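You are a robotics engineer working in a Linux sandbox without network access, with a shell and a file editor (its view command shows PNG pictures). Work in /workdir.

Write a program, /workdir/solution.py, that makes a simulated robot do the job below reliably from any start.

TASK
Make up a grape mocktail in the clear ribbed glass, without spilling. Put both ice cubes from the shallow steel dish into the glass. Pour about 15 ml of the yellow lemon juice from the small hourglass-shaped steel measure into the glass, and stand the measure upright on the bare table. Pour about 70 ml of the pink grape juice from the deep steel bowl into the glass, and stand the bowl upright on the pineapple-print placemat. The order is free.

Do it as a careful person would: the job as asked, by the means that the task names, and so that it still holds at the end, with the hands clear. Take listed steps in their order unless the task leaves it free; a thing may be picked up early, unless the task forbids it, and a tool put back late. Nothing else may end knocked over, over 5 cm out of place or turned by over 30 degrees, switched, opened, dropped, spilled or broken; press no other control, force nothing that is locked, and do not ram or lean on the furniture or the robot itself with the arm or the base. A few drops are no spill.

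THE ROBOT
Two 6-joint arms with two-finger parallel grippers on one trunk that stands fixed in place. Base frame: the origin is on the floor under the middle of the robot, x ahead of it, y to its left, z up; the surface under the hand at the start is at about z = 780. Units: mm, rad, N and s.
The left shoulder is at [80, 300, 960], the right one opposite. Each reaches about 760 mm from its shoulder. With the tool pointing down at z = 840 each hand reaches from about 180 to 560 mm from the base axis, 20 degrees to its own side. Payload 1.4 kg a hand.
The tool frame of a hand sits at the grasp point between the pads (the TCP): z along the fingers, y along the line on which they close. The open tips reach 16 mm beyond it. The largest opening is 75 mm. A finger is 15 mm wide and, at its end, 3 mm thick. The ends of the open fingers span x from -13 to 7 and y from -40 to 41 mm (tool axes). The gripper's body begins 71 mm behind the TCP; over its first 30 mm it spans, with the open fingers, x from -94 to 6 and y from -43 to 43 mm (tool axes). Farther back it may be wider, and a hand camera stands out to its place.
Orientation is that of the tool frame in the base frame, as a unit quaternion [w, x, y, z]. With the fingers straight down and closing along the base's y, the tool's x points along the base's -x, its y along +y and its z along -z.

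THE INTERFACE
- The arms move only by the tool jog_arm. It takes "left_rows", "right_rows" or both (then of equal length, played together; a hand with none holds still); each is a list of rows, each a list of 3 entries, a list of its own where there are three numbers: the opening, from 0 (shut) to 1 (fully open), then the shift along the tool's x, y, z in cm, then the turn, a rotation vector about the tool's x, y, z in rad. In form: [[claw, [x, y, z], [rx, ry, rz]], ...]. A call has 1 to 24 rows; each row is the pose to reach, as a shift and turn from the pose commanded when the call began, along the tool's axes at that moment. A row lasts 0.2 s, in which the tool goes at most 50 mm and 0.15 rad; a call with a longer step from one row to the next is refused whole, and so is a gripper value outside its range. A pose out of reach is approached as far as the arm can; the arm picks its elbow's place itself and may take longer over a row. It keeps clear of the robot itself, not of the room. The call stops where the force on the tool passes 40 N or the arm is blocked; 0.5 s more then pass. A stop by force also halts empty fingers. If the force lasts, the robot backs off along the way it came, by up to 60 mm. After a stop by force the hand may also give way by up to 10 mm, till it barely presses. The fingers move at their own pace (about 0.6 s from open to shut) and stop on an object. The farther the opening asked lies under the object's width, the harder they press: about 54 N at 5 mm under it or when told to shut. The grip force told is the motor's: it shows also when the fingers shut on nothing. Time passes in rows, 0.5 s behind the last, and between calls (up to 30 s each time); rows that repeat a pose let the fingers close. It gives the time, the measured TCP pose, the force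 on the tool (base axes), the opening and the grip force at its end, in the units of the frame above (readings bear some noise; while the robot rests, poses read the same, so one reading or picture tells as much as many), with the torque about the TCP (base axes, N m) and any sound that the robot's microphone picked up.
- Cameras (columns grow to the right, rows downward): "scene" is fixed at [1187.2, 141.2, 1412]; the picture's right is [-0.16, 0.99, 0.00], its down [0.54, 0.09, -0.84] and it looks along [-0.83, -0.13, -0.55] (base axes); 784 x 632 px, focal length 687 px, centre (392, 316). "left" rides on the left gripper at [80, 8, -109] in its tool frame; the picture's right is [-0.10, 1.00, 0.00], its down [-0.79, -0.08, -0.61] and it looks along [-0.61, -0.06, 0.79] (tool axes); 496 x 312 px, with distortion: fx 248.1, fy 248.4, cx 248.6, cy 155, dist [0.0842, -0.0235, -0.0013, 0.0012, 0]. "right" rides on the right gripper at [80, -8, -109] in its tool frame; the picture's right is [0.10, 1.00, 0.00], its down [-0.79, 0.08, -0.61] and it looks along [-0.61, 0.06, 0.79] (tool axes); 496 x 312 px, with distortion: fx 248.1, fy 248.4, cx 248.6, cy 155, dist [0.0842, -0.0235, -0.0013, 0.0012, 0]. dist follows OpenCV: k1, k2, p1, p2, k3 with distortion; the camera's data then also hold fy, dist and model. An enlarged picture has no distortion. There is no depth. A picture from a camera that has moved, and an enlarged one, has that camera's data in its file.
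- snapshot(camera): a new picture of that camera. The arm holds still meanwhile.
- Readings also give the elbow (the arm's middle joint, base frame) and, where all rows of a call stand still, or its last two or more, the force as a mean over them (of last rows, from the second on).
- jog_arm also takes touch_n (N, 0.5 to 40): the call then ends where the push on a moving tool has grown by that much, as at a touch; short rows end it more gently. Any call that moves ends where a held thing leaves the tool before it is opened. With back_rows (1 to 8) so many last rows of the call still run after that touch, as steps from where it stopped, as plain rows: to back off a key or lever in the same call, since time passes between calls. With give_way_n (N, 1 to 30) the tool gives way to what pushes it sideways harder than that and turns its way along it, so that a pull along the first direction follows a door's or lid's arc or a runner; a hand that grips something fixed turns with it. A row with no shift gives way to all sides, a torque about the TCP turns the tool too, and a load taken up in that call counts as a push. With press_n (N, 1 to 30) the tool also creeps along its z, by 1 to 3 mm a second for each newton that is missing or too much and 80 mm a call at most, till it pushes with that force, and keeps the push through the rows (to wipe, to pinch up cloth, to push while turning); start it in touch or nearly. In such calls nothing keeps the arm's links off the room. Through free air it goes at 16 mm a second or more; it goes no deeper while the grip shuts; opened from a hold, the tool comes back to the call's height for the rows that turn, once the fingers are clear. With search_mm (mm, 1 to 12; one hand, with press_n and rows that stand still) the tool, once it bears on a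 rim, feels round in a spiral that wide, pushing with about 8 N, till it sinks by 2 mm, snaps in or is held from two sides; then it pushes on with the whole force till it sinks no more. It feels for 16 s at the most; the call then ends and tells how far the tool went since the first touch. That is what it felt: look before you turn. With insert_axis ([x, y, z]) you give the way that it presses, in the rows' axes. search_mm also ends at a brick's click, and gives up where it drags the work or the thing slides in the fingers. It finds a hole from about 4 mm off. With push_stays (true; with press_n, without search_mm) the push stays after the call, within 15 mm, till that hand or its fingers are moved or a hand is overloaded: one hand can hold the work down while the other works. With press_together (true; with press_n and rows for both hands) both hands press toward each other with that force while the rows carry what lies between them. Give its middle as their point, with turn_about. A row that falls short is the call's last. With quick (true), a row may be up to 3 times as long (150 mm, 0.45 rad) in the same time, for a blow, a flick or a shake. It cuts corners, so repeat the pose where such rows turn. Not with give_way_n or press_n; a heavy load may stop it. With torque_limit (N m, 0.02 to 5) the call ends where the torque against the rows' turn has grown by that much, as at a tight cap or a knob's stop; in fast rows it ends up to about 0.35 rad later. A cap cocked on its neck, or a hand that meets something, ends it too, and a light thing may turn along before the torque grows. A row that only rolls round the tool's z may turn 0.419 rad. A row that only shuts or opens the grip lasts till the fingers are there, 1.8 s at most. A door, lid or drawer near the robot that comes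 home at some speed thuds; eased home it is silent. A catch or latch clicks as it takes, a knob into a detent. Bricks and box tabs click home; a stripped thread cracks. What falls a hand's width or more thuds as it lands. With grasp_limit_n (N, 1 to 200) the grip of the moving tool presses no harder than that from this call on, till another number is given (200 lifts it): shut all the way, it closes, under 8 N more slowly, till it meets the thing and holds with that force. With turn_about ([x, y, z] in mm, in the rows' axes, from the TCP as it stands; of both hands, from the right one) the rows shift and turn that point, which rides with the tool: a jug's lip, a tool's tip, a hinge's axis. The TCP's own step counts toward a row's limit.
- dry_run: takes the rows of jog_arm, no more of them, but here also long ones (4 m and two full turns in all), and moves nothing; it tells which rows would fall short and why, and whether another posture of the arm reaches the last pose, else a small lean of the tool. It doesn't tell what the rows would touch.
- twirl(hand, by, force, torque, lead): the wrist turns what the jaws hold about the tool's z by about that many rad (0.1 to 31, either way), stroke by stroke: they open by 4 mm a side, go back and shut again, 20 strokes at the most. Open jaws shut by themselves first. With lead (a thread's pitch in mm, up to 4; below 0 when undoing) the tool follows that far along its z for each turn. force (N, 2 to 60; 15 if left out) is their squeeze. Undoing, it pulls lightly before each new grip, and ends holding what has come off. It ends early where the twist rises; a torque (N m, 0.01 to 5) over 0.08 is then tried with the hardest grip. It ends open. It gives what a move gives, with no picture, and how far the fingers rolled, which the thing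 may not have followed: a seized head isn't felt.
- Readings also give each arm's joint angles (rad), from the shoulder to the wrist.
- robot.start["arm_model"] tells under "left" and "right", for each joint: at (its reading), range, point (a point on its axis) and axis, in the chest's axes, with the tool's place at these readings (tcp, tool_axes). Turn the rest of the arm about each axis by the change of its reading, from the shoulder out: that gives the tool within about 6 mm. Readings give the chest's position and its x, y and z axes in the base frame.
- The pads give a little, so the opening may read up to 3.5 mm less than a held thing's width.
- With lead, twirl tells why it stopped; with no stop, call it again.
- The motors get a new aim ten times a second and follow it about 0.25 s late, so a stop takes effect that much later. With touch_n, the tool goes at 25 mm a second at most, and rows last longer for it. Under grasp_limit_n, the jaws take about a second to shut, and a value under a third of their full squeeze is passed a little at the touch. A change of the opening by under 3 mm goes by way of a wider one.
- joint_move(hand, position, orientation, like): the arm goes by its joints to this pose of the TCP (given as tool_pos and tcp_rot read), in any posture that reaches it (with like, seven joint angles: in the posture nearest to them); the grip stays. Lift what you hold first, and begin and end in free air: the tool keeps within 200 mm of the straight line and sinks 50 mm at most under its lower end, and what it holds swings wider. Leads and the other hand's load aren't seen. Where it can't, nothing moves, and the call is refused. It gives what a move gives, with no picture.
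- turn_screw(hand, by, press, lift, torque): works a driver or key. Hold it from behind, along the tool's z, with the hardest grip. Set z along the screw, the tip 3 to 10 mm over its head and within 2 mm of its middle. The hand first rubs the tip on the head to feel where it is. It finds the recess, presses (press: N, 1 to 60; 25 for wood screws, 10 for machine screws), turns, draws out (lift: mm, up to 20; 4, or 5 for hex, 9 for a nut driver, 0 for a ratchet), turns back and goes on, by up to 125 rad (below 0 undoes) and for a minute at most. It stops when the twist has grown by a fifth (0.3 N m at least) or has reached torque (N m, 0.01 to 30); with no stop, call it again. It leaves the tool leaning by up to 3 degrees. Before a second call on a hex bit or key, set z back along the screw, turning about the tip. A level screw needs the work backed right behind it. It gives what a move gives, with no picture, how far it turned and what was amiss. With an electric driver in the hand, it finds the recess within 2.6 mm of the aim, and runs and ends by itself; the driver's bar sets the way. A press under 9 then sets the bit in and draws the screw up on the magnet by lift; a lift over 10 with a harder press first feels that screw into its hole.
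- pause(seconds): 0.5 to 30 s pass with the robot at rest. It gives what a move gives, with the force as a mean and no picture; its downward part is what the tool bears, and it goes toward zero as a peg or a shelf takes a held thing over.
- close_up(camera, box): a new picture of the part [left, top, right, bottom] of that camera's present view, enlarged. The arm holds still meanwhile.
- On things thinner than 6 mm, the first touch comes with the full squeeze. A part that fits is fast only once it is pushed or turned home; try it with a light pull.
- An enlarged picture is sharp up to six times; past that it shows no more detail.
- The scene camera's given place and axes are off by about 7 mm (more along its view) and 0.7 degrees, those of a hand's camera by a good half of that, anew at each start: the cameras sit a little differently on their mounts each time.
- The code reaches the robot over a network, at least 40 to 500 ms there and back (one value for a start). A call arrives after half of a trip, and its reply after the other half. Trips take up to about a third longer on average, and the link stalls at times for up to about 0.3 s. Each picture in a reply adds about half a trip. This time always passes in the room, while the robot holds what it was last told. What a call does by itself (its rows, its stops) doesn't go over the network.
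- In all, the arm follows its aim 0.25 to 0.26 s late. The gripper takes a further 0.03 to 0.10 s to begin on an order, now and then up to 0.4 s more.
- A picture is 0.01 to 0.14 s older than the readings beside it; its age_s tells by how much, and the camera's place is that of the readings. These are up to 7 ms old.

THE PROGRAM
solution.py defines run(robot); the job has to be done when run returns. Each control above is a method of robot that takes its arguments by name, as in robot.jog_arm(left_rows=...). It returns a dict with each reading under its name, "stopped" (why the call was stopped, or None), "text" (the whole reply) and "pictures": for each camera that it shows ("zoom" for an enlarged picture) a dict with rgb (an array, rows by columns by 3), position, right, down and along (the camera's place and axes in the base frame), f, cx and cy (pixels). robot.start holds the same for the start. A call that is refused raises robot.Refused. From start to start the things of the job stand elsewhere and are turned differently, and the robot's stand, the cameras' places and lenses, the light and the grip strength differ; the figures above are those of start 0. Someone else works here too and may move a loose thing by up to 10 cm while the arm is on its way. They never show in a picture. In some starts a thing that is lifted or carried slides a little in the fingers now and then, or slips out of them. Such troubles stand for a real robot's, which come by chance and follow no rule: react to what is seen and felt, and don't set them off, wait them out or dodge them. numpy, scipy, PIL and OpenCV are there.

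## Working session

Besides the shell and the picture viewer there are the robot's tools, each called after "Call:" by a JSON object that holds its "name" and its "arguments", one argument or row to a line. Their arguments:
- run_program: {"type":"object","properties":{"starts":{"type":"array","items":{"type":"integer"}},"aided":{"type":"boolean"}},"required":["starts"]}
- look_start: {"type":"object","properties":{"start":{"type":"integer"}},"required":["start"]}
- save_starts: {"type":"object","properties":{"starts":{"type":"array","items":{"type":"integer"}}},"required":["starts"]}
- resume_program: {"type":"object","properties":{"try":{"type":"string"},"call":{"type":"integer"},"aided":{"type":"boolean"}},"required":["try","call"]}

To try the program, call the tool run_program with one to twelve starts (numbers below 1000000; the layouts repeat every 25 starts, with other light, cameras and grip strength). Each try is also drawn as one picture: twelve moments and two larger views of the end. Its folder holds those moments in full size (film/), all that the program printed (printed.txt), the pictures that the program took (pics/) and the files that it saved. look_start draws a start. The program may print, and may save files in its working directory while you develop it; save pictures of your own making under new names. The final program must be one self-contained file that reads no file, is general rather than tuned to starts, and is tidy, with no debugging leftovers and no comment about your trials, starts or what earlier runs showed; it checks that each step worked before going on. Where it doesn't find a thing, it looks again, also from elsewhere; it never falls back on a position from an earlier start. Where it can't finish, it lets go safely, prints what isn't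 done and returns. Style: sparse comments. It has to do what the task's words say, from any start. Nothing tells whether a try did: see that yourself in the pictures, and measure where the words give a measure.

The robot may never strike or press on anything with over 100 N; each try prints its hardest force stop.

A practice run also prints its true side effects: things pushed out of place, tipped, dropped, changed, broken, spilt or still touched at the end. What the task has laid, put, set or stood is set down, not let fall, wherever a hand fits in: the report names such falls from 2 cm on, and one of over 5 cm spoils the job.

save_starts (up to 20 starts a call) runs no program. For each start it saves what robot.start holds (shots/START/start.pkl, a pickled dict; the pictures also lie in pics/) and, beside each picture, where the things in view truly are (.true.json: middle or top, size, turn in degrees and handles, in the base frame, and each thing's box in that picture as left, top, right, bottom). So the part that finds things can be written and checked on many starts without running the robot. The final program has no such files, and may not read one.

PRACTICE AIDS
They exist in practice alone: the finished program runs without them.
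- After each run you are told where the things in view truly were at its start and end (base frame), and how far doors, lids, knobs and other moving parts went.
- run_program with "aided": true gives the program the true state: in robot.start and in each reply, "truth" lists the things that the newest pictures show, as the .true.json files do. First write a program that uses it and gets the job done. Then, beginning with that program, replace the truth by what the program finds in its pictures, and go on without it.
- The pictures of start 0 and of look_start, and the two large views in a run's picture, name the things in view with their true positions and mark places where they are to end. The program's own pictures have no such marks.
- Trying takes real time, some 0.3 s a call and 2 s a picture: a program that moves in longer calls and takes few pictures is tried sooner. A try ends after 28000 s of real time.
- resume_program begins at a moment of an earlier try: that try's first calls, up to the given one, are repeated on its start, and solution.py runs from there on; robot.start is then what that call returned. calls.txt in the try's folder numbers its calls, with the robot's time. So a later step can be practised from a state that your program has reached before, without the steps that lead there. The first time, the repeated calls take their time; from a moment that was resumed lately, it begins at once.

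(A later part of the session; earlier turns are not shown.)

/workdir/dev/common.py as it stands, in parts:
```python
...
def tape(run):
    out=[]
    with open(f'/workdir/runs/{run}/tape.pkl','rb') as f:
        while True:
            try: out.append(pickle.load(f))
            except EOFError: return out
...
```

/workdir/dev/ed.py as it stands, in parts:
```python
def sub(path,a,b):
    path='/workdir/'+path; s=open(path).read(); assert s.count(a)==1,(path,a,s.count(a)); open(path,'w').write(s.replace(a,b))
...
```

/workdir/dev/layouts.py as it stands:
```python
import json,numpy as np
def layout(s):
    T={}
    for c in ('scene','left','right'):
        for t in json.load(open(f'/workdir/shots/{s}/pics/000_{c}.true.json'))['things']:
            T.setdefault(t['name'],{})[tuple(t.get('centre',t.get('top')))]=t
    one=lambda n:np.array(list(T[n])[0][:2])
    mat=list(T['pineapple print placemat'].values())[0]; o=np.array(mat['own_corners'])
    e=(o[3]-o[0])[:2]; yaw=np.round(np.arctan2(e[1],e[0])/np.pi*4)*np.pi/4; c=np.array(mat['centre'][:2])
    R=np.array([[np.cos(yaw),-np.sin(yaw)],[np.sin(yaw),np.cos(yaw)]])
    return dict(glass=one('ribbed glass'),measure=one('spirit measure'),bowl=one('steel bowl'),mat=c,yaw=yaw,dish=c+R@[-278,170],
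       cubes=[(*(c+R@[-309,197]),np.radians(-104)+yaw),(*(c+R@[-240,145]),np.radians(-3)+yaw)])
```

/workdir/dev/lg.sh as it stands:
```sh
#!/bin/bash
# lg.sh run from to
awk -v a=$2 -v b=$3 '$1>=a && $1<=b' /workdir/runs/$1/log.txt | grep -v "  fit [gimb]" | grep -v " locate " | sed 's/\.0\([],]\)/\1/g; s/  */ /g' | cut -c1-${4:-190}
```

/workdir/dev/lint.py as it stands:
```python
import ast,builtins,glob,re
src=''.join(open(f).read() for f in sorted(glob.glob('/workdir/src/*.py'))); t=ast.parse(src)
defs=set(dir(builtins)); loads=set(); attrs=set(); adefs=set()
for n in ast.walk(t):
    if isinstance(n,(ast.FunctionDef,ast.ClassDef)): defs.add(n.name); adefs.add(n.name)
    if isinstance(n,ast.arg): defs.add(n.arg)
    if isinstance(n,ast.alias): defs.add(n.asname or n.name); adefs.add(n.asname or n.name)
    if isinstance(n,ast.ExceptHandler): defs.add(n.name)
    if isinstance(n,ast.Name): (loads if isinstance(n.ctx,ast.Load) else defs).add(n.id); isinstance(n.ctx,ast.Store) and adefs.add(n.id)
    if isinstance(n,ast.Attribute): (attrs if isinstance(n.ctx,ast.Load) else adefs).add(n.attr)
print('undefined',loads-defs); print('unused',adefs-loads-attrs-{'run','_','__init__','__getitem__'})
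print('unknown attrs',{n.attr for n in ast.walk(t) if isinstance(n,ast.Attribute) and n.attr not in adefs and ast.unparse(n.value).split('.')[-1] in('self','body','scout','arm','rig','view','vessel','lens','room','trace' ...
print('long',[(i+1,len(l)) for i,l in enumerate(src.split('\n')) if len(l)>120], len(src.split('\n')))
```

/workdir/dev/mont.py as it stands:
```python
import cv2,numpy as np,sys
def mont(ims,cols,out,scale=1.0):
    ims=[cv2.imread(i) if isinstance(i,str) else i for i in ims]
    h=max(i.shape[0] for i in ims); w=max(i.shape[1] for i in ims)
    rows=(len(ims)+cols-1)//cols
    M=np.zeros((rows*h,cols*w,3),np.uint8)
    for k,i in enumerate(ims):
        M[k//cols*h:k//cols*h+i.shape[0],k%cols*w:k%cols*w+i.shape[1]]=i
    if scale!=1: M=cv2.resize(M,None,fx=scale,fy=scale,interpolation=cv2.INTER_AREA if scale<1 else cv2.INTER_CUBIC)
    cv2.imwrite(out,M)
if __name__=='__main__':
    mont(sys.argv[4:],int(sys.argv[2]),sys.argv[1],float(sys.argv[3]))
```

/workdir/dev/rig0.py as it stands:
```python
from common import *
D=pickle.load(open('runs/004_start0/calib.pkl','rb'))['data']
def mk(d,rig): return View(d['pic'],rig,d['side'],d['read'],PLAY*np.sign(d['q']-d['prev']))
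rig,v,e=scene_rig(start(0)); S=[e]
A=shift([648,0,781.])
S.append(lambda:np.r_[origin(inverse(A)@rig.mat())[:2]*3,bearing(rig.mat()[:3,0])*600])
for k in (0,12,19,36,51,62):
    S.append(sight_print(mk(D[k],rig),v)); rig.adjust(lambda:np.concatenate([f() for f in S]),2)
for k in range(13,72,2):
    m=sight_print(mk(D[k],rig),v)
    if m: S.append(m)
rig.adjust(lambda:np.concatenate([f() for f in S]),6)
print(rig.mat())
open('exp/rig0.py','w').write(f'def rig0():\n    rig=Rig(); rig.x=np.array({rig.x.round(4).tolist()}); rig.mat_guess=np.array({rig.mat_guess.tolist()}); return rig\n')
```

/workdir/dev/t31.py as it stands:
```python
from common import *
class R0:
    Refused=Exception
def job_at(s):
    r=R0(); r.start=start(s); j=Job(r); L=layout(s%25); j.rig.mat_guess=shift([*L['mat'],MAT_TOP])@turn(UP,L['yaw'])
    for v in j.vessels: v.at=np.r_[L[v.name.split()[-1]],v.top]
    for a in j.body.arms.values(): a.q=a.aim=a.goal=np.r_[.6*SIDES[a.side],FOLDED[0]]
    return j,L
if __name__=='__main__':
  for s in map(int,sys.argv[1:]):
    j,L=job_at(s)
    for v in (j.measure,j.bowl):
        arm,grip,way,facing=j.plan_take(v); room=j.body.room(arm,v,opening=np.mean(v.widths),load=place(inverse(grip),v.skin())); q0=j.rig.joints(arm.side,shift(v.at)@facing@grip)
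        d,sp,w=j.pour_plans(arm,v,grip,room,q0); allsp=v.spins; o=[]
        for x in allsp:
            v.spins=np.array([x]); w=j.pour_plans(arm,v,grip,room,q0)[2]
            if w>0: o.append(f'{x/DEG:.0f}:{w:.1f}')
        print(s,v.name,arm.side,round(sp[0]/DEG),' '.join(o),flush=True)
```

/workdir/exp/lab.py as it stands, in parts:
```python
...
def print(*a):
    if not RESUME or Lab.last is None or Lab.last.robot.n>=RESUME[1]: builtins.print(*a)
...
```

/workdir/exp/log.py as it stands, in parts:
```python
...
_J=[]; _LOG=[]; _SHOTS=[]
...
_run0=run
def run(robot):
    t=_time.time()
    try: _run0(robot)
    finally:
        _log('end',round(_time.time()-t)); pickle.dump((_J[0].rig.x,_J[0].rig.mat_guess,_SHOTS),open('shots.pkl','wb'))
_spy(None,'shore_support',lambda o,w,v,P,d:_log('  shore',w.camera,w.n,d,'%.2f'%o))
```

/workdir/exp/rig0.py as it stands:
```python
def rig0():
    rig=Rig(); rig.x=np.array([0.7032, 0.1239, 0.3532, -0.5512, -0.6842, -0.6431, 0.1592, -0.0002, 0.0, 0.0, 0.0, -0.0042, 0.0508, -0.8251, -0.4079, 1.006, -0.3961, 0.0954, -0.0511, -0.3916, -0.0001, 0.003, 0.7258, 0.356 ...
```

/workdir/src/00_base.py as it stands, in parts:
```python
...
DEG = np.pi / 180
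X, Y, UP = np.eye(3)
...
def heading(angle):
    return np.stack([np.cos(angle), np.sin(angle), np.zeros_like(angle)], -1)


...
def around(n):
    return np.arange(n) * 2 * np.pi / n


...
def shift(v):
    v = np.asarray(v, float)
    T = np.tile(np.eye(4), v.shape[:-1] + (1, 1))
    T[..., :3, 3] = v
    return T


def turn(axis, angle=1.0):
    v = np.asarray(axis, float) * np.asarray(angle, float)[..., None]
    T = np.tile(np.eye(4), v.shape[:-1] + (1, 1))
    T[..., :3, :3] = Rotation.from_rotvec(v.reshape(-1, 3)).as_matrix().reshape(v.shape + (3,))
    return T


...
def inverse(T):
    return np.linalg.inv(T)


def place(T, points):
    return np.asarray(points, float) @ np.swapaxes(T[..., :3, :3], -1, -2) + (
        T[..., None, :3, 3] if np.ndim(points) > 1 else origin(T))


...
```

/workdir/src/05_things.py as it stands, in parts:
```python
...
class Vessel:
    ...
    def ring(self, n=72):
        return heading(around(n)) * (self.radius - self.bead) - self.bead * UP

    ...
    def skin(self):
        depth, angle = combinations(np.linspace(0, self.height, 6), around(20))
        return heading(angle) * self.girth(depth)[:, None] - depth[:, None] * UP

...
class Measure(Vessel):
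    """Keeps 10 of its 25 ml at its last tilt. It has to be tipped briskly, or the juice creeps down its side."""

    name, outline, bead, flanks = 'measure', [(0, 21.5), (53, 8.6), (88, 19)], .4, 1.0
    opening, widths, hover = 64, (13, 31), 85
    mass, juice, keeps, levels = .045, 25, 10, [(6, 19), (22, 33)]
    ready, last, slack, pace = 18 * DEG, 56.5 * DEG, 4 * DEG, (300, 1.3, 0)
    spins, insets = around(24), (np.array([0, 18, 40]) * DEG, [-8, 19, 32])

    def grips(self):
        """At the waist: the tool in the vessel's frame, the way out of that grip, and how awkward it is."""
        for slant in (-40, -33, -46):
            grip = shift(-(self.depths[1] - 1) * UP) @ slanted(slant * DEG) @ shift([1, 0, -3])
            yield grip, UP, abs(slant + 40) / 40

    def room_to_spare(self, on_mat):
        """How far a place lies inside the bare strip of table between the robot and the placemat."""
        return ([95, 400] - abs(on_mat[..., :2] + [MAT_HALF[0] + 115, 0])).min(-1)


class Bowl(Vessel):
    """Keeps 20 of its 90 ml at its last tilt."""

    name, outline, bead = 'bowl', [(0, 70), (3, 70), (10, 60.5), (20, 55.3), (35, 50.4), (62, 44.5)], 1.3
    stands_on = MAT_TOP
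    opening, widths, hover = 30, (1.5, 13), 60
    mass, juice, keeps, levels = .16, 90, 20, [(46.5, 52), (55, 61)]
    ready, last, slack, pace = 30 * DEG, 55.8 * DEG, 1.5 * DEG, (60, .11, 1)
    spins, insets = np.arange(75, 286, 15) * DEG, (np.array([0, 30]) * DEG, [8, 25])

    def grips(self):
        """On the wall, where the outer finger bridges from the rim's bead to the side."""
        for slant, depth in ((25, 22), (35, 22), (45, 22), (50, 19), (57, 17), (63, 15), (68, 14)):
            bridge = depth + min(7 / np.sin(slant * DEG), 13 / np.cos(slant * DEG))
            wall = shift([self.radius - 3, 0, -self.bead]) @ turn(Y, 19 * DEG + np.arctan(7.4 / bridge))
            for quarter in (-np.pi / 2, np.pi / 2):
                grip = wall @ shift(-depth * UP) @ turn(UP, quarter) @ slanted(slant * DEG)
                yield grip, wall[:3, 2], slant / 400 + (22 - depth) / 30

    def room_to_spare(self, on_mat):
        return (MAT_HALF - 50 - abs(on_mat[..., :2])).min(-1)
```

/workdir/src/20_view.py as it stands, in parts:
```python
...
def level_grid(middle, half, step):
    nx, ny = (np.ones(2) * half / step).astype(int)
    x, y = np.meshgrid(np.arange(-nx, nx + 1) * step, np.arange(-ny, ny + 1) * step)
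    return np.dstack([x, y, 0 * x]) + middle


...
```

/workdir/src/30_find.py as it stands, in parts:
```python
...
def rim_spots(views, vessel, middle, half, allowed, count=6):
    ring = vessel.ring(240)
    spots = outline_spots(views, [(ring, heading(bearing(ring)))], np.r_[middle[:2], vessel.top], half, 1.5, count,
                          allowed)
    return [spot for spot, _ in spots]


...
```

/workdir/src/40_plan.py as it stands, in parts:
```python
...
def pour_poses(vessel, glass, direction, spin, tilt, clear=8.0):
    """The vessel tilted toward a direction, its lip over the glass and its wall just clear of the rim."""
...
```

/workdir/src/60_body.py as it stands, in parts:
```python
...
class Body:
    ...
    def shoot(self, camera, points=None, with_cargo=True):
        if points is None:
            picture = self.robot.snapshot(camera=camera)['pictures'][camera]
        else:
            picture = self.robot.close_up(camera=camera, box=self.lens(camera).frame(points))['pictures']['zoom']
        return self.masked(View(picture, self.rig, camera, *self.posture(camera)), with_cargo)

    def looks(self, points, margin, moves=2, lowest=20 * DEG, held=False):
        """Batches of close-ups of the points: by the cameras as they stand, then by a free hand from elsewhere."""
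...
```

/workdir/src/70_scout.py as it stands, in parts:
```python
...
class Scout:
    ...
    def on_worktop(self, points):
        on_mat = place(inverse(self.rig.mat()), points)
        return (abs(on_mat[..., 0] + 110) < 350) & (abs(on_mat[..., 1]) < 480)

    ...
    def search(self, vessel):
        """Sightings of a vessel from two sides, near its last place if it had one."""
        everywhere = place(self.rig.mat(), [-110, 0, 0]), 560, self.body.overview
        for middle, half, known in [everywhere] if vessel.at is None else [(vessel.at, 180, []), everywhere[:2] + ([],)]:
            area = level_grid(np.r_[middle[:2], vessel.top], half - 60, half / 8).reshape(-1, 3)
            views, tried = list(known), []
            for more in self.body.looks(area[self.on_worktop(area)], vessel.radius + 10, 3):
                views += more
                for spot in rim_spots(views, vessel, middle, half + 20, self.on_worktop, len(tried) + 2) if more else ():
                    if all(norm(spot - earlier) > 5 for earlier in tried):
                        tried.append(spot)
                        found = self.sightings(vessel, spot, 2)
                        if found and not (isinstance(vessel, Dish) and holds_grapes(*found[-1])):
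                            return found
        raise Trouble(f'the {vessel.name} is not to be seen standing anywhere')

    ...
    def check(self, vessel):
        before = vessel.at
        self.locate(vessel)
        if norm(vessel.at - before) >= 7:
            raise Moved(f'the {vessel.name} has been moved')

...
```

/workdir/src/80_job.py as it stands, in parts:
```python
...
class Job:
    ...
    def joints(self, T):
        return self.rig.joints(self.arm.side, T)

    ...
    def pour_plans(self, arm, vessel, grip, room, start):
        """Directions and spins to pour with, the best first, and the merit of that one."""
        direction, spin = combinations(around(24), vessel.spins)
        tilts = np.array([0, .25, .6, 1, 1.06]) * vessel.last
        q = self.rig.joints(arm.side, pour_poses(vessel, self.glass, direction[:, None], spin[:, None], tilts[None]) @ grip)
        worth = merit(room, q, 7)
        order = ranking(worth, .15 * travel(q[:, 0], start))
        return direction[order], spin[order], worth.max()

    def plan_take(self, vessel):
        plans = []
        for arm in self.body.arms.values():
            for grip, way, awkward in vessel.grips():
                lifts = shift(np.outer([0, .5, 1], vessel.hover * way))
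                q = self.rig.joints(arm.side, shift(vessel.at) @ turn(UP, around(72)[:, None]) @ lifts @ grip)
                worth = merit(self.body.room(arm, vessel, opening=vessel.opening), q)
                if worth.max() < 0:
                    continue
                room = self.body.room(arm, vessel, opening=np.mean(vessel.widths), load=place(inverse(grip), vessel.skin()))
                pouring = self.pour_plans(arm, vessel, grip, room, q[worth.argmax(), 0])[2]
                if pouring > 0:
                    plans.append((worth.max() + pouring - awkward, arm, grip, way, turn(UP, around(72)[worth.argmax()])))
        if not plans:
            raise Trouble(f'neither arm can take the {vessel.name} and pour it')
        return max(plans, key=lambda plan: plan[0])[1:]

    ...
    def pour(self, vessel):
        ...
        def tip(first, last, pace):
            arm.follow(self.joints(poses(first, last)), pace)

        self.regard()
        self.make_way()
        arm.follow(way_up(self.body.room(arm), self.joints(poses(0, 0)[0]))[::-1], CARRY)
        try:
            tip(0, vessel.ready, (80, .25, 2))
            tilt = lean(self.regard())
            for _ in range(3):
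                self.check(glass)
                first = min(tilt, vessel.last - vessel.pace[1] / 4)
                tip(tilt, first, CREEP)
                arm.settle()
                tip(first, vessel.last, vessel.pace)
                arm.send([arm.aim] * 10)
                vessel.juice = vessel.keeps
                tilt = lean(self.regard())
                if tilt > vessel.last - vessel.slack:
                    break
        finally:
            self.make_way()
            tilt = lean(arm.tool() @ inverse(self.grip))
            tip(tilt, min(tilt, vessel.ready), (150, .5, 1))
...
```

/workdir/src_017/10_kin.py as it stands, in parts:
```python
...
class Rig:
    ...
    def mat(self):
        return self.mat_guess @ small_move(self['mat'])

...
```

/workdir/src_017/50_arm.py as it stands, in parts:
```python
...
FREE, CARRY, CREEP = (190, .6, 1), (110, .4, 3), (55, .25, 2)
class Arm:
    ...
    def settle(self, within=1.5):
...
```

```bash
cd /workdir; export OMP_NUM_THREADS=1; cat dev/common.py; cat dev/v.py; ls runs/019_start10 runs/019_start10/film; dev/lg.sh 019_start10 40 110 | head -60
```

```text
import sys,glob,pickle,json,time
sys.path.insert(0,'/workdir/dev')
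for _f in sorted(glob.glob('/workdir/src/*.py')): exec(compile(open(_f).read(),_f,'exec'))
from layouts import layout
def make_vessels(): return Glass(),Dish(),Measure(),Bowl()
from mont import mont
np.set_printoptions(precision=2,suppress=True,linewidth=200)
def start(s): return pickle.load(open(f'/workdir/shots/{s}/start.pkl','rb'))
def scene_rig(d):
    rig=Rig(); v=View(d['pictures']['scene'],rig,'scene'); rig.mat_guess=find_mat(v)
    for reach in (20,8,5):
        e=sight_mat_edges(v,reach); rig.adjust(e)
    return rig,v,e
def true_to_est(rig,L): return rig.mat()@inverse(shift([*L['mat'],MAT_TOP])@turn(UP,L['yaw']))
def bgr(a): return np.ascontiguousarray(np.uint8(np.clip(a,0,255))[...,::-1])
exec(open('/workdir/exp/rig0.py').read())
def loadpic(p):
    c=json.load(open(p+'.json')); c['rgb']=cv2.imread(p+'.png')[:,:,::-1].copy(); return c
def side_view(v,c,half,S,z0,z1):
    """picture resampled on the vertical plane through c that faces the camera"""
    d=unit((origin(v.pose())-c)*[1,1,0]); u=np.cross(UP,d)
    a,z=np.meshgrid(np.arange(-half,half,1/S),np.arange(z1,z0,-1/S))
    return v.flatten(c*[1,1,0]+a[...,None]*u+z[...,None]*UP)[0]
def draw(im,v,P,col=(0,0,255),S=1,o=(0,0)):
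    for u in (v.project(P)+.5-o)*S-.5: cv2.circle(im,tuple(np.int32(np.round(u*16))),10,col,-1,cv2.LINE_AA,4)
def tape(run):
    out=[]
    with open(f'/workdir/runs/{run}/tape.pkl','rb') as f:
        while True:
            try: out.append(pickle.load(f))
            except EOFError: return out
def pic_of(entry):
    p=list(entry[2]['pictures'].values())[0]; return dict(p,rgb=cv2.imdecode(p['rgb'],1))
def q_of(T,n,side):
    while side+'_joint angles' not in T[n][2]: n-=1
    j,s=T[n][2][side+'_joint angles'],SIDES[side]; return np.array([-s*j[0],j[1],j[3],j[4],-s*(j[5]-np.pi/2),-s*j[6]])
def view_of(T,n,rig):
    cam=T[n][1]['camera']; return View(pic_of(T[n]),rig,cam,*([] if cam=='scene' else [q_of(T,n,cam),actual_of(T,n,cam)]))
def survey(run):
    T=tape(run); x,mg,log=pickle.load(open(f'/workdir/runs/{run}/rig.pkl','rb')); rig=Rig(); rig.mat_guess=mg; out={}
    if glob.glob(f'/workdir/runs/{run}/x.pkl'): rig.x=pickle.load(open(f'/workdir/runs/{run}/x.pkl','rb'))
    for name,ns,qs,hs in log:
        out[name]=[]
        for n,q,h in zip(ns,qs,hs):
            v=view_of(T,n,rig); fake_body(T,n,rig).masked(v,False); out[name].append(v)
    return rig,out,T
def shown(v,W=392):
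    im=bgr(v.rgb); c,_=cv2.findContours(np.uint8(v.free<FAR),cv2.RETR_LIST,cv2.CHAIN_APPROX_SIMPLE); cv2.drawContours(im,c,-1,(0,255,0),2); return im
def sheet(ims,cols,path,W=392,H=316):
    rows=(len(ims)+cols-1)//cols; o=np.zeros((rows*H,cols*W,3),np.uint8)
    for i,im in enumerate(ims):
        k=min(W/im.shape[1],H/im.shape[0]); m=cv2.resize(im,(int(im.shape[1]*k),int(im.shape[0]*k)),interpolation=cv2.INTER_AREA); o[i//cols*H:i//cols*H+m.shape[0],i%cols*W:i%cols*W+m.shape[1]]=m
    cv2.imwrite(path,o)
class Replay:
    """feeds a tape's replies whatever is asked"""
    class Refused(Exception): pass
    def __init__(s,run):
        s.T=tape(run); s.n=0; s.start=s.un(s.T[0][2]); s.truth=s.start.get('truth'); s.clock=0
    def un(s,r): return dict(r,pictures={k:dict(p,rgb=cv2.imdecode(p['rgb'],1)) for k,p in r['pictures'].items()})
    def __getattr__(s,name):
        def call(**kw):
            s.n+=1
            if s.n>=len(s.T): raise EOFError
            assert s.T[s.n][0]==name,(s.n,s.T[s.n][0],name)
            if isinstance(s.T[s.n][2],str): raise s.Refused(s.T[s.n][2])
            r=s.un(s.T[s.n][2]); s.truth=r.get('truth') or s.truth; s.clock=r.get('clock',s.clock); return r
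        return call
def aims_of(T):
    P={s:chain(s,q_of(T,0,s))[0] for s in SIDES}; out=[]
    for name,kw,r in T:
        for s in SIDES:
            if s+'_rows' in kw: c,p,w=kw[s+'_rows'][-1]; P[s]=P[s]@small_move(np.r_[np.array(p)*10,w])
        out.append({s:solve(s,P[s]) for s in SIDES})
    return out
_A={}
def actual_of(T,n,s):
    if id(T) not in _A: _A[id(T)]=aims_of(T),T
    q=q_of(T,n,s); own=own_torque(s,q); return q+flex(own,STIFFNESS*(q-_A[id(T)][0][n][s]))-flex(own)
def sub(path,a,b):
    s=open(path).read(); assert s.count(a)==1,(path,a,s.count(a)); open(path,'w').write(s.replace(a,b))
class _A0: pass
def fake_body(T,n,rig):
    b=Body.__new__(Body); b.rig=rig; b.arms={}
    m=n
    while 'left_opening' not in T[m][2]: m-=1
    for s in SIDES:
        a=_A0(); a.side=s; a.q=q_of(T,n,s); a.opening=T[m][2][s+'_opening']; a.cargo=np.zeros((0,3)); a.tool=(lambda P:lambda:P)(rig.tool(s,a.q)); b.arms[s]=a
    return b
def shots(run):
    T=tape(run); x,mg,S=pickle.load(open(f'/workdir/runs/{run}/shots.pkl','rb')); rig=Rig(); rig.x=x; rig.mat_guess=mg; info={s[1]:s for s in S if s[0]=='view'}
    def view(n):
        cam=T[n][1]['camera']; v=View(pic_of(T[n]),rig,cam,*([] if cam=='scene' else [q_of(T,n,cam),info[n][2]]))
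        fake_body(T,n,rig).masked(v,False); v.n=n; return v
    return rig,T,view,[s[1:] for s in S if s[0]=='held']
def true_of(T,ns,name):
    return next((t for n in ns for t in T[n][2].get('truth') or [] if name in t['name']),None)
def crop(im,u,size=300,grow=.7):
    c=(u.min(0)+u.max(0))/2; h=np.ptp(u,axis=0).max()*grow; return cv2.resize(cv2.getRectSubPix(im,(int(2*h),)*2,tuple(c)),(size,size),interpolation=cv2.INTER_CUBIC)
def side_of(T,ns,rig,tool): return min(SIDES,key=lambda s:norm(origin(rig.tool(s,q_of(T,ns[0],s))-tool)))
def stands(run): return [s[1:] for s in pickle.load(open(f'/workdir/runs/{run}/shots.pkl','rb'))[2] if s[0]=='stands']
import sys; sys.path.insert(0,'/workdir/dev')
from common import *
ims=[]
for a in sys.argv[1:]:
    run,ns=a.split(':'); rig,T,view,H=shots(run)
    for n in ns.split(','):
        w=view(int(n)); im=shown(w); cv2.putText(im,f'{run} {n} {w.camera}',(5,25),0,.8,(0,255,255),2); ims.append(im)
sheet(ims,3,'/workdir/view/a.png',440,330)
runs/019_start10:
calls.txt
film
film.png
log.txt
pics
printed.txt
shots.pkl
solution.py
tape.pkl

runs/019_start10/film:
00_0s.png
01_17s.png
02_46s.png
03_73s.png
04_95s.png
05_120s.png
06_156s.png
07_196s.png
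08_249s.png
09_298s.png
10_372s.png
11_463s.png
 40 105 calibrated chi 34 14
 40 105 search glass
 43 110 elsewhere right True
 44 110 search ice dish
 49 119 elsewhere left True
 50 119 search measure
 54 128 elsewhere right True
 55 128 search bowl
 58 128 == add_ice 
 62 141 elsewhere left True
 63 141 cubes left 63 [('0.93', [382, 147]), ('0.93', [450, 94]), ('0.27', [383, 173])] [([389, 147, 792], 0), ([458, 95, 792], 0)]
 63 141 == take_cube 
 68 152 above 0 16 right [1. 0.9 0.7 1.2 0.3 1.2]
 71 158 cubes right 71 [('0.53', [378, 148])] [([389, 147, 792], 0), ([458, 95, 792], 0)]
 74 164 grip 0 -> 23.6 miss [-1.2 0.4 -2.9]
 75 166 == drop_cube 
 81 172 elsewhere left False
 81 172 search measure
 85 180 elsewhere left True
 87 183 elsewhere left True
 90 183 elsewhere left False
 92 183 elsewhere left False
 93 183 elsewhere left False
 94 189 elsewhere left True
 98 189 elsewhere left False
 99 196 elsewhere left True
 100 198 elsewhere left True
 100 198 !! search Trouble the measure is not to be seen standing anywhere ['search']
 101 200 grip 0 -> 23.6 miss [-0.5 -1.2 -1.7]
 101 200 == add_ice 
 101 200 == drop_cube 
 107 206 above 0 1 right [0.6 0.1 1.8 0.8 0.1 0.3]
```

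```bash
cd /workdir; export OMP_NUM_THREADS=1; awk '$1>=50 && $1<=128' runs/019_start10/log.txt | sed 's/\.0\([],]\)/\1/g; s/  */ /g' | cut -c1-130; python dev/v.py 019_start10:71,79,80,81,82,86
```

```text
 50 119 fit ice dish left 50 [3.1 0.5 0. ] 0.69 shown 1.0
 50 119 locate ice dish [412.6 118.7 816. ] [([420, 120, 798], 0)]
 50 119 search measure
 52 119 fit measure scene 52 [0.6 0.1 0. ] 0.80 shown 1.0
 54 128 elsewhere right True
 55 128 fit measure right 55 [-0.1 1.5 0. ] 0.95 shown 1.0
 55 128 locate measure [ 365.3 -274. 868. ] [([379, -274, 824], 0)]
 55 128 search bowl
 57 128 fit bowl scene 57 [-1.4 -1. 0. ] 1.05 shown 1.0
 58 128 fit bowl right 58 [0.4 1.1 0. ] 0.72 shown 0.7
 58 128 locate bowl [ 716.5 -182.9 843. ] [([728, -177, 812], 0)]
 58 128 == add_ice 
 59 128 fit glass scene 59 [-0.2 -1.3 0. ] 1.02 shown 1.0
 59 128 locate glass [ 362.9 -122.9 895. ] [([374, -122, 838], 0)]
 60 128 fit ice dish scene 60 [-0.1 0. 0. ] 0.90 shown 1.0
 60 128 locate ice dish [412.5 118.7 816. ] []
 62 141 elsewhere left True
 63 141 cubes left 63 [('0.93', [382, 147]), ('0.93', [450, 94]), ('0.27', [383, 173])] [([389, 147, 792], 0), ([458, 95, 792], 0)
 63 141 == take_cube 
 66 152 fit glass scene 66 [-0. 0. 0.] 1.02 shown 1.0
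 66 152 locate glass [ 362.9 -122.9 895. ] [([374, -122, 838], 0)]
 68 152 fit ice dish scene 67 [-0. 0.1 0. ] 0.88 shown 1.0
 68 152 fit ice dish right 68 [-2. 0.6 0. ] 0.69 shown 0.8
 68 152 locate ice dish [411.1 119.2 816. ] [([420, 120, 798], 0)]
 68 152 above 0 16 right [1. 0.9 0.7 1.2 0.3 1.2]
 71 158 cubes right 71 [('0.53', [378, 148])] [([389, 147, 792], 0), ([458, 95, 792], 0)]
 74 164 grip 0 -> 23.6 miss [-1.2 0.4 -2.9]
 75 166 == drop_cube 
 79 172 fit glass scene 78 [-0. -0.1 0. ] 0.98 shown 0.8
 79 172 fit glass right 79 [0.4 1.9 0. ] 1.05 shown 0.8
 79 172 locate glass [ 363.2 -121.5 895. ] [([374, -122, 838], 0)]
 81 172 fit ice dish scene 80 [ 1.4 -0.4 0. ] 0.92 shown 1.0
 81 172 fit ice dish right 81 [0.9 1.4 0. ] 0.72 shown 0.7
 81 172 locate ice dish [412.3 119.4 816. ] [([420, 120, 798], 0)]
 81 172 elsewhere left False
 81 172 search measure
 84 172 fit measure scene 83 [ 0.5 -0.3 0. ] 0.62 shown 1.0
 84 172 fit measure right 84 [10.3 -7.9 0. ] 0.33 shown 0.9
 85 180 elsewhere left True
 86 180 fit measure left 86 [-4. 1. 0.] 0.07 shown 1.0
 87 183 elsewhere left True
 88 183 fit measure left 88 [-4.7 -3.4 0. ] 0.08 shown 1.0
 90 183 fit measure scene 89 [-0.4 -0.5 0. ] 0.34 shown 1.0
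 90 183 fit measure right 90 [3.3 1.1 0. ] 0.12 shown 1.0
 90 183 elsewhere left False
 92 183 fit measure scene 92 [-1.1 -3. 0. ] 0.46 shown 1.0
 92 183 elsewhere left False
 93 183 fit measure scene 93 [-1.3 -1.3 0. ] 0.32 shown 1.0
 93 183 elsewhere left False
 94 189 elsewhere left True
 96 189 fit measure scene 96 [0.4 5.3 0. ] 0.26 shown 1.0
 97 189 fit measure left 97 [-0. -0.7 0. ] 0.35 shown 1.0
 98 189 fit measure scene 98 [0.1 0.8 0. ] 0.43 shown 1.0
 98 189 elsewhere left False
 99 196 elsewhere left True
 100 198 elsewhere left True
 100 198 !! search Trouble the measure is not to be seen standing anywhere ['search']
 101 200 grip 0 -> 23.6 miss [-0.5 -1.2 -1.7]
 101 200 == add_ice 
 101 200 == drop_cube 
 105 206 fit glass scene 104 [-0.3 -1.5 0. ] 0.98 shown 0.8
 105 206 fit glass right 105 [-0.2 0.4 0. ] 1.02 shown 0.8
 105 206 locate glass [ 363. -121.5 895. ] [([374, -122, 838], 0)]
 107 206 fit ice dish scene 106 [ 0.2 -0.6 0. ] 0.92 shown 1.0
 107 206 fit ice dish right 107 [-0.7 0.9 0. ] 0.64 shown 0.7
 107 206 locate ice dish [412.1 119.3 816. ] [([420, 120, 798], 0)]
 107 206 above 0 1 right [0.6 0.1 1.8 0.8 0.1 0.3]
 111 213 fit glass right 111 [0.9 0.1 0. ] 0.85 shown 0.6
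 111 213 locate glass [ 363.9 -121.3 895. ] [([374, -122, 838], 0)]
 112 216 grip 0 -> 23.6 miss [ 1.1 -1.5 2.1]
 113 217 grip 33 -> 32.6 miss [ 0.9 -1.8 2.1]
 115 219 fit glass scene 115 [-1. -1.6 0. ] 0.97 shown 0.9
 115 219 locate glass [ 362.9 -123. 895. ] [([374, -122, 838], 0)]
 116 219 fit ice dish scene 116 [ 0.3 -0.6 0. ] 0.92 shown 1.0
 116 219 locate ice dish [412.5 118.8 816. ] [([420, 120, 798], 0)]
 118 229 elsewhere left True
 119 229 cubes left 119 [('0.93', [450, 95]), ('0.27', [458, 122]), ('0.24', [437, 124])] [([377, -121, 802], 0), ([458, 95, 792],
 119 229 == take_cube 
 122 240 fit glass scene 122 [0. 0. 0.] 1.01 shown 1.0
 122 240 locate glass [ 362.9 -123. 895. ] [([374, -122, 838], 0)]
 123 240 fit ice dish scene 123 [-0. 0.1 0. ] 0.88 shown 0.8
 123 240 locate ice dish [412.5 118.8 816. ] [([420, 120, 798], 0)]
 123 240 above 0 16 right [0.9 0.9 0.7 1. 0.6 0.8]
 127 245 cubes scene 126 [('0.79', [450, 93])] [([377, -121, 802], 0), ([458, 95, 792], 0)]
 127 245 cubes right 127 [('0.59', [448, 95])] [([377, -121, 802], 0), ([458, 95, 792], 0)]
```

View /workdir/view/a.png

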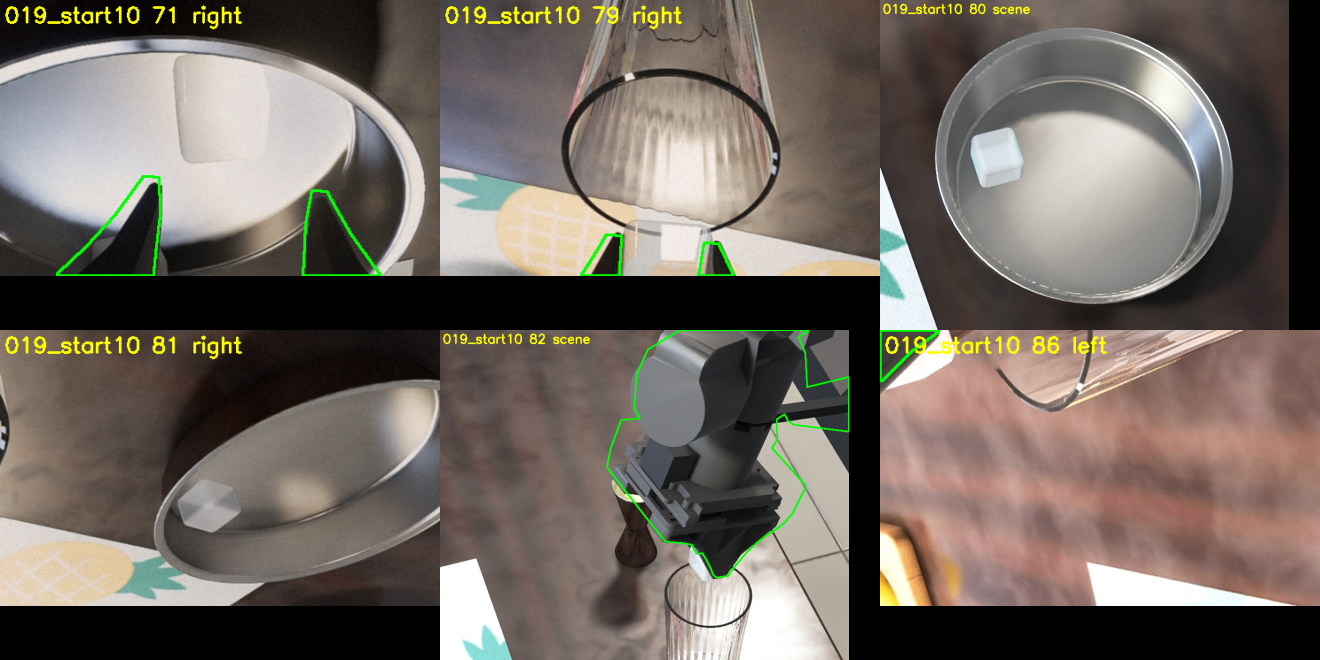

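```bash
cd /workdir; export OMP_NUM_THREADS=1; cat dev/layouts.py | head -30; python -c "
import cv2
print(cv2.imread('runs/019_start10/film/11_463s.png').shape, cv2.imread('runs/019_start10/film.png').shape)"; ls runs/019_start10/pics | tail -8; cat runs/019_start10/printed.txt; tail -3 runs/019_start10/calls.txt | cut -c1-300
```

```text
import json,numpy as np
def layout(s):
    T={}
    for c in ('scene','left','right'):
        for t in json.load(open(f'/workdir/shots/{s}/pics/000_{c}.true.json'))['things']:
            T.setdefault(t['name'],{})[tuple(t.get('centre',t.get('top')))]=t
    one=lambda n:np.array(list(T[n])[0][:2])
    mat=list(T['pineapple print placemat'].values())[0]; o=np.array(mat['own_corners'])
    e=(o[3]-o[0])[:2]; yaw=np.round(np.arctan2(e[1],e[0])/np.pi*4)*np.pi/4; c=np.array(mat['centre'][:2])
    R=np.array([[np.cos(yaw),-np.sin(yaw)],[np.sin(yaw),np.cos(yaw)]])
    return dict(glass=one('ribbed glass'),measure=one('spirit measure'),bowl=one('steel bowl'),mat=c,yaw=yaw,dish=c+R@[-278,170],
       cubes=[(*(c+R@[-309,197]),np.radians(-104)+yaw),(*(c+R@[-240,145]),np.radians(-3)+yaw)])
(400, 640, 3) (1000, 1280, 3)
293_zoom.json
293_zoom.png
301_zoom.json
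301_zoom.png
303_zoom.json
303_zoom.png
304_zoom.json
304_zoom.png
100 !! search the measure is not to be seen standing anywhere
263 461.8 s jog_arm
264 462.0 s close_up
265 462.6 s close_up
```

View /workdir/runs/019_start12/film.png

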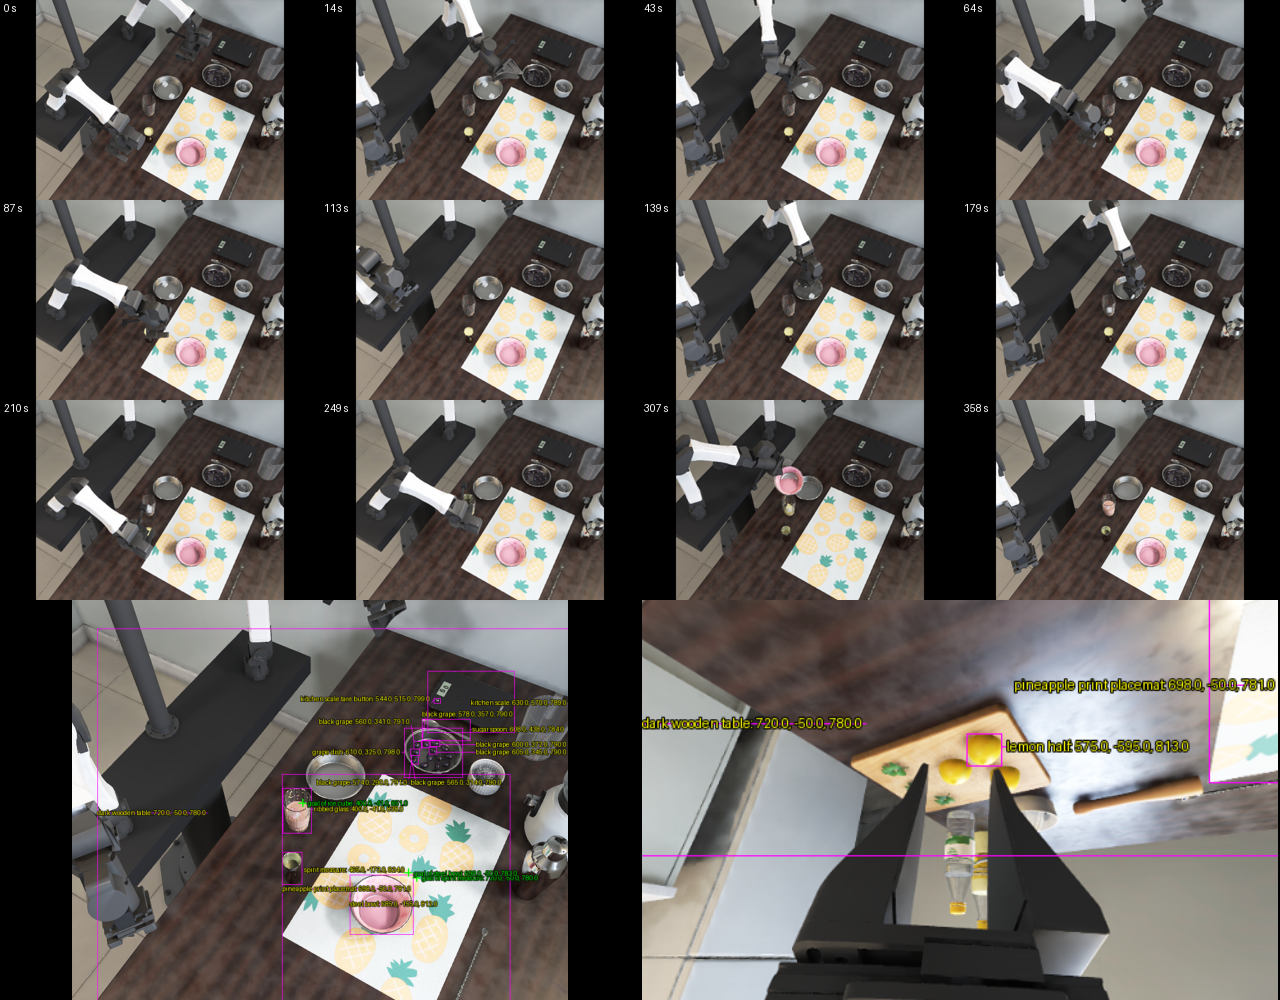

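```bash
cd /workdir; export OMP_NUM_THREADS=1; cat > dev/t32.py <<'E'
from common import *
for a in sys.argv[1:]:
    run,side,n0,n1,name=a.split(':'); T=tape(run); print(run)
    for n in range(int(n0),int(n1)):
        nm,kw,r=T[n]
        if nm=='jog_arm' and side+'_rows' not in kw: continue
        tr=[(t['centre'],t['tilt']) for t in r.get('truth') or [] if name in t['name']]
        print(n,nm[:5],len(kw.get(side+'_rows',[])),r.get('clock'),r.get(side+'_opening'),r.get(side+'_grasp_force'),list(r['pictures']),tr)
E
python dev/t32.py 019_start12:right:196:226:"steel bowl" 019_start8:left:206:221:"steel bowl"
```

```text
019_start12
196 close 0 None None None ['zoom'] [([684.0, -154.0, 812.0], 0)]
197 jog_a 4 284.7 29.9 0.1 [] [([684.0, -154.0, 812.0], 0)]
198 jog_a 7 286.7 29.9 0.0 [] [([684.0, -154.0, 812.0], 0)]
199 jog_a 1 287.5 29.9 0.0 [] [([684.0, -154.0, 812.0], 0)]
200 jog_a 1 288.3 29.9 0.1 [] [([684.0, -154.0, 812.0], 0)]
201 close 0 None None None ['zoom'] [([684.0, -154.0, 812.0], 0)]
202 jog_a 2 289.7 6.1 57.0 [] [([685.0, -150.0, 814.0], 3)]
203 jog_a 5 291.3 6.1 57.0 [] [([687.0, -149.0, 838.0], 3)]
204 jog_a 9 293.8 6.1 57.5 [] [([688.0, -149.0, 953.0], 3)]
205 jog_a 22 298.8 6.1 57.0 [] [([353.0, 43.0, 954.0], 3)]
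206 close 0 None None None ['zoom'] [([353.0, 43.0, 954.0], 3)]
207 close 0 None None None ['zoom'] [([353.0, 43.0, 954.0], 3)]
208 close 0 None None None ['zoom'] [([353.0, 43.0, 954.0], 3)]
209 close 0 None None None ['zoom'] [([353.0, 43.0, 954.0], 3)]
210 jog_a 7 302.6 6.1 57.0 [] [([352.0, 43.0, 891.0], 1)]
211 jog_a 13 305.8 5.2 56.4 [] [([357.0, 39.0, 923.0], 34)]
212 close 0 None None None ['zoom'] [([357.0, 39.0, 923.0], 34)]
213 close 0 None None None ['zoom'] [([357.0, 39.0, 923.0], 34)]
214 close 0 None None None ['zoom'] [([357.0, 39.0, 923.0], 34)]
215 jog_a 3 308.5 5.2 56.6 [] [([359.0, 40.0, 929.0], 38)]
216 jog_a 1 309.3 5.2 56.9 [] [([357.0, 38.0, 927.0], 38)]
217 jog_a 19 313.7 4.9 56.8 [] [([364.0, 32.0, 953.0], 60)]
218 jog_a 10 316.4 4.9 57.1 [] [([364.0, 32.0, 953.0], 60)]
219 close 0 None None None ['zoom'] [([364.0, 32.0, 953.0], 60)]
220 close 0 None None None ['zoom'] [([364.0, 32.0, 953.0], 60)]
221 jog_a 7 319.8 4.9 56.8 [] [([358.0, 33.0, 927.0], 30)]
222 jog_a 10 322.4 4.9 56.6 [] [([352.0, 41.0, 890.0], 1)]
223 close 0 None None None ['zoom'] [([352.0, 41.0, 890.0], 1)]
224 close 0 None None None ['zoom'] [([352.0, 41.0, 890.0], 1)]
225 close 0 None None None ['zoom'] [([352.0, 41.0, 890.0], 1)]
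019_start8
206 close 0 None None None ['zoom'] [([482.0, -145.0, 950.0], 3)]
207 jog_a 7 319.9 6.1 51.2 [] [([483.0, -143.0, 894.0], 1)]
208 jog_a 13 323.1 6.1 51.1 [] [([472.0, -148.0, 924.0], 30)]
209 close 0 None None None ['zoom'] [([472.0, -148.0, 926.0], 30)]
210 close 0 None None None ['zoom'] [([472.0, -148.0, 926.0], 30)]
212 close 0 None None None ['zoom'] [([472.0, -148.0, 926.0], 30)]
214 jog_a 3 330.1 6.1 50.6 [] [([471.0, -148.0, 927.0], 30)]
215 jog_a 1 330.9 6.1 50.8 [] [([468.0, -148.0, 926.0], 30)]
216 jog_a 21 335.7 5.4 51.3 [] [([465.0, -155.0, 946.0], 58)]
217 jog_a 10 338.3 5.0 51.2 [] [([465.0, -155.0, 946.0], 58)]
218 close 0 None None None ['zoom'] [([465.0, -155.0, 946.0], 58)]
219 close 0 None None None ['zoom'] [([465.0, -155.0, 946.0], 58)]
220 jog_a 7 341.7 5.0 50.6 [] [([474.0, -151.0, 933.0], 33)]
```

```bash
cd /workdir; export OMP_NUM_THREADS=1; cat dev/ed.py; python dev/lint.py; cp -r src src_019; cat > /tmp/e.py <<'E'
import sys; sys.path.insert(0,'/workdir/dev')
from ed import sub
sub('src/05_things.py',"ready, last, slack, pace = 18 * DEG, 56.5 * DEG, 4 * DEG, (300, 1.3, 0)","ready, first, last, slack, pace = *np.array([18, 56.5, 56.5, 4]) * DEG, (300, 1.3, 0)")
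sub('src/05_things.py',"ready, last, slack, pace = 30 * DEG, 55.8 * DEG, 1.5 * DEG, (60, .11, 1)","ready, first, last, slack, pace = *np.array([30, 51, 55.6, 1.5]) * DEG, (60, .11, 1)")
sub('src/05_things.py','''"""Keeps 20 of its 90 ml at its last tilt."""''','''"""Keeps 20 of its 90 ml at its last tilt. The first one stops short, in case it sags in the fingers."""''')
sub('src/80_job.py','''            for _ in range(3):
                self.check(glass)
                first = min(tilt, vessel.last - vessel.pace[1] / 4)
                tip(tilt, first, CREEP)
                arm.settle()
                tip(first, vessel.last, vessel.pace)
''','''            for aim in [vessel.first] + 3 * [vessel.last]:
                self.check(glass)
                start = min(tilt, aim - vessel.pace[1] / 4)
                tip(tilt, start, CREEP)
                arm.settle()
                tip(start, aim, vessel.pace)
''')
sub('src/80_job.py','''        q = self.rig.joints(arm.side, pour_poses(vessel, self.glass, direction[:, None], spin[:, None], tilts[None]) @ grip)
''','''        poses = pour_poses(vessel, self.glass, direction[:, None], spin[:, None], tilts[None])
        q = self.rig.joints(arm.side, poses @ grip)
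''')
sub('src/80_job.py','''        plans = []
        for arm in self.body.arms.values():
            for grip, way, awkward in vessel.grips():''','''        plans, facings = [], turn(UP, around(72))
        for arm in self.body.arms.values():
            for grip, way, awkward in vessel.grips():''')
sub('src/80_job.py',"shift(vessel.at) @ turn(UP, around(72)[:, None]) @ lifts @ grip","shift(vessel.at) @ facings[:, None] @ lifts @ grip")
sub('src/80_job.py','''                room = self.body.room(arm, vessel, opening=np.mean(vessel.widths), load=place(inverse(grip), vessel.skin()))
''','''                load = place(inverse(grip), vessel.skin())
                room = self.body.room(arm, vessel, opening=np.mean(vessel.widths), load=load)
''')
sub('src/80_job.py',"turn(UP, around(72)[worth.argmax()])","facings[worth.argmax()]")
sub('src/70_scout.py','''        everywhere = place(self.rig.mat(), [-110, 0, 0]), 560, self.body.overview
        for middle, half, known in [everywhere] if vessel.at is None else [(vessel.at, 180, []), everywhere[:2] + ([],)]:
            area = level_grid(np.r_[middle[:2], vessel.top], half - 60, half / 8).reshape(-1, 3)
            views, tried = list(known), []
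            for more in self.body.looks(area[self.on_worktop(area)], vessel.radius + 10, 3):
                views += more
                for spot in rim_spots(views, vessel, middle, half + 20, self.on_worktop, len(tried) + 2) if more else ():
''','''        everywhere = place(self.rig.mat(), [-110, 0, 0]), 560
        for middle, half in [everywhere] if vessel.at is None else [(vessel.at, 180), everywhere]:
            area = level_grid(np.r_[middle[:2], vessel.top], half - 60, half / 8).reshape(-1, 3)
            views, tried = list(self.body.overview) if vessel.at is None else [], []
            for more in filter(None, self.body.looks(area[self.on_worktop(area)], vessel.radius + 10, 3)):
                views += more
                for spot in rim_spots(views, vessel, middle, half + 20, self.on_worktop, len(tried) + 2):
''')
sub('exp/log.py','''    try: _run0(robot)
''','''    try:
        _run0(robot)
        g=_J[0].glass
        if g.at is not None: _J[0].body.shoot('scene',np.vstack([g.at+g.ring(),g.at-115*UP+150*heading(around(12))]))
''')
E
python /tmp/e.py; python dev/lint.py; ./build.sh exp/log.py; python dev/t31.py 13 2>&1 | tail -5
```

```text
def sub(path,a,b):
    path='/workdir/'+path; s=open(path).read(); assert s.count(a)==1,(path,a,s.count(a)); open(path,'w').write(s.replace(a,b))
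def cut(path,a,b,new):
    path='/workdir/'+path; s=open(path).read(); i=s.index(a); j=s.index(b,i) if b else len(s); open(path,'w').write(s[:i]+new+s[j:])
undefined set()
unused set()
unknown attrs set()
long [(1283, 121), (1288, 121), (1531, 124), (1545, 124), (1548, 121)] 1701
undefined set()
unused set()
unknown attrs set()
long [] 1703
13 measure left 165 150:0.7 165:0.9 195:0.9 210:0.7
13 bowl right 255 75:1.1 90:1.0 105:0.7 210:0.6 225:1.1 240:1.1 255:1.1 270:1.1 285:1.1
```

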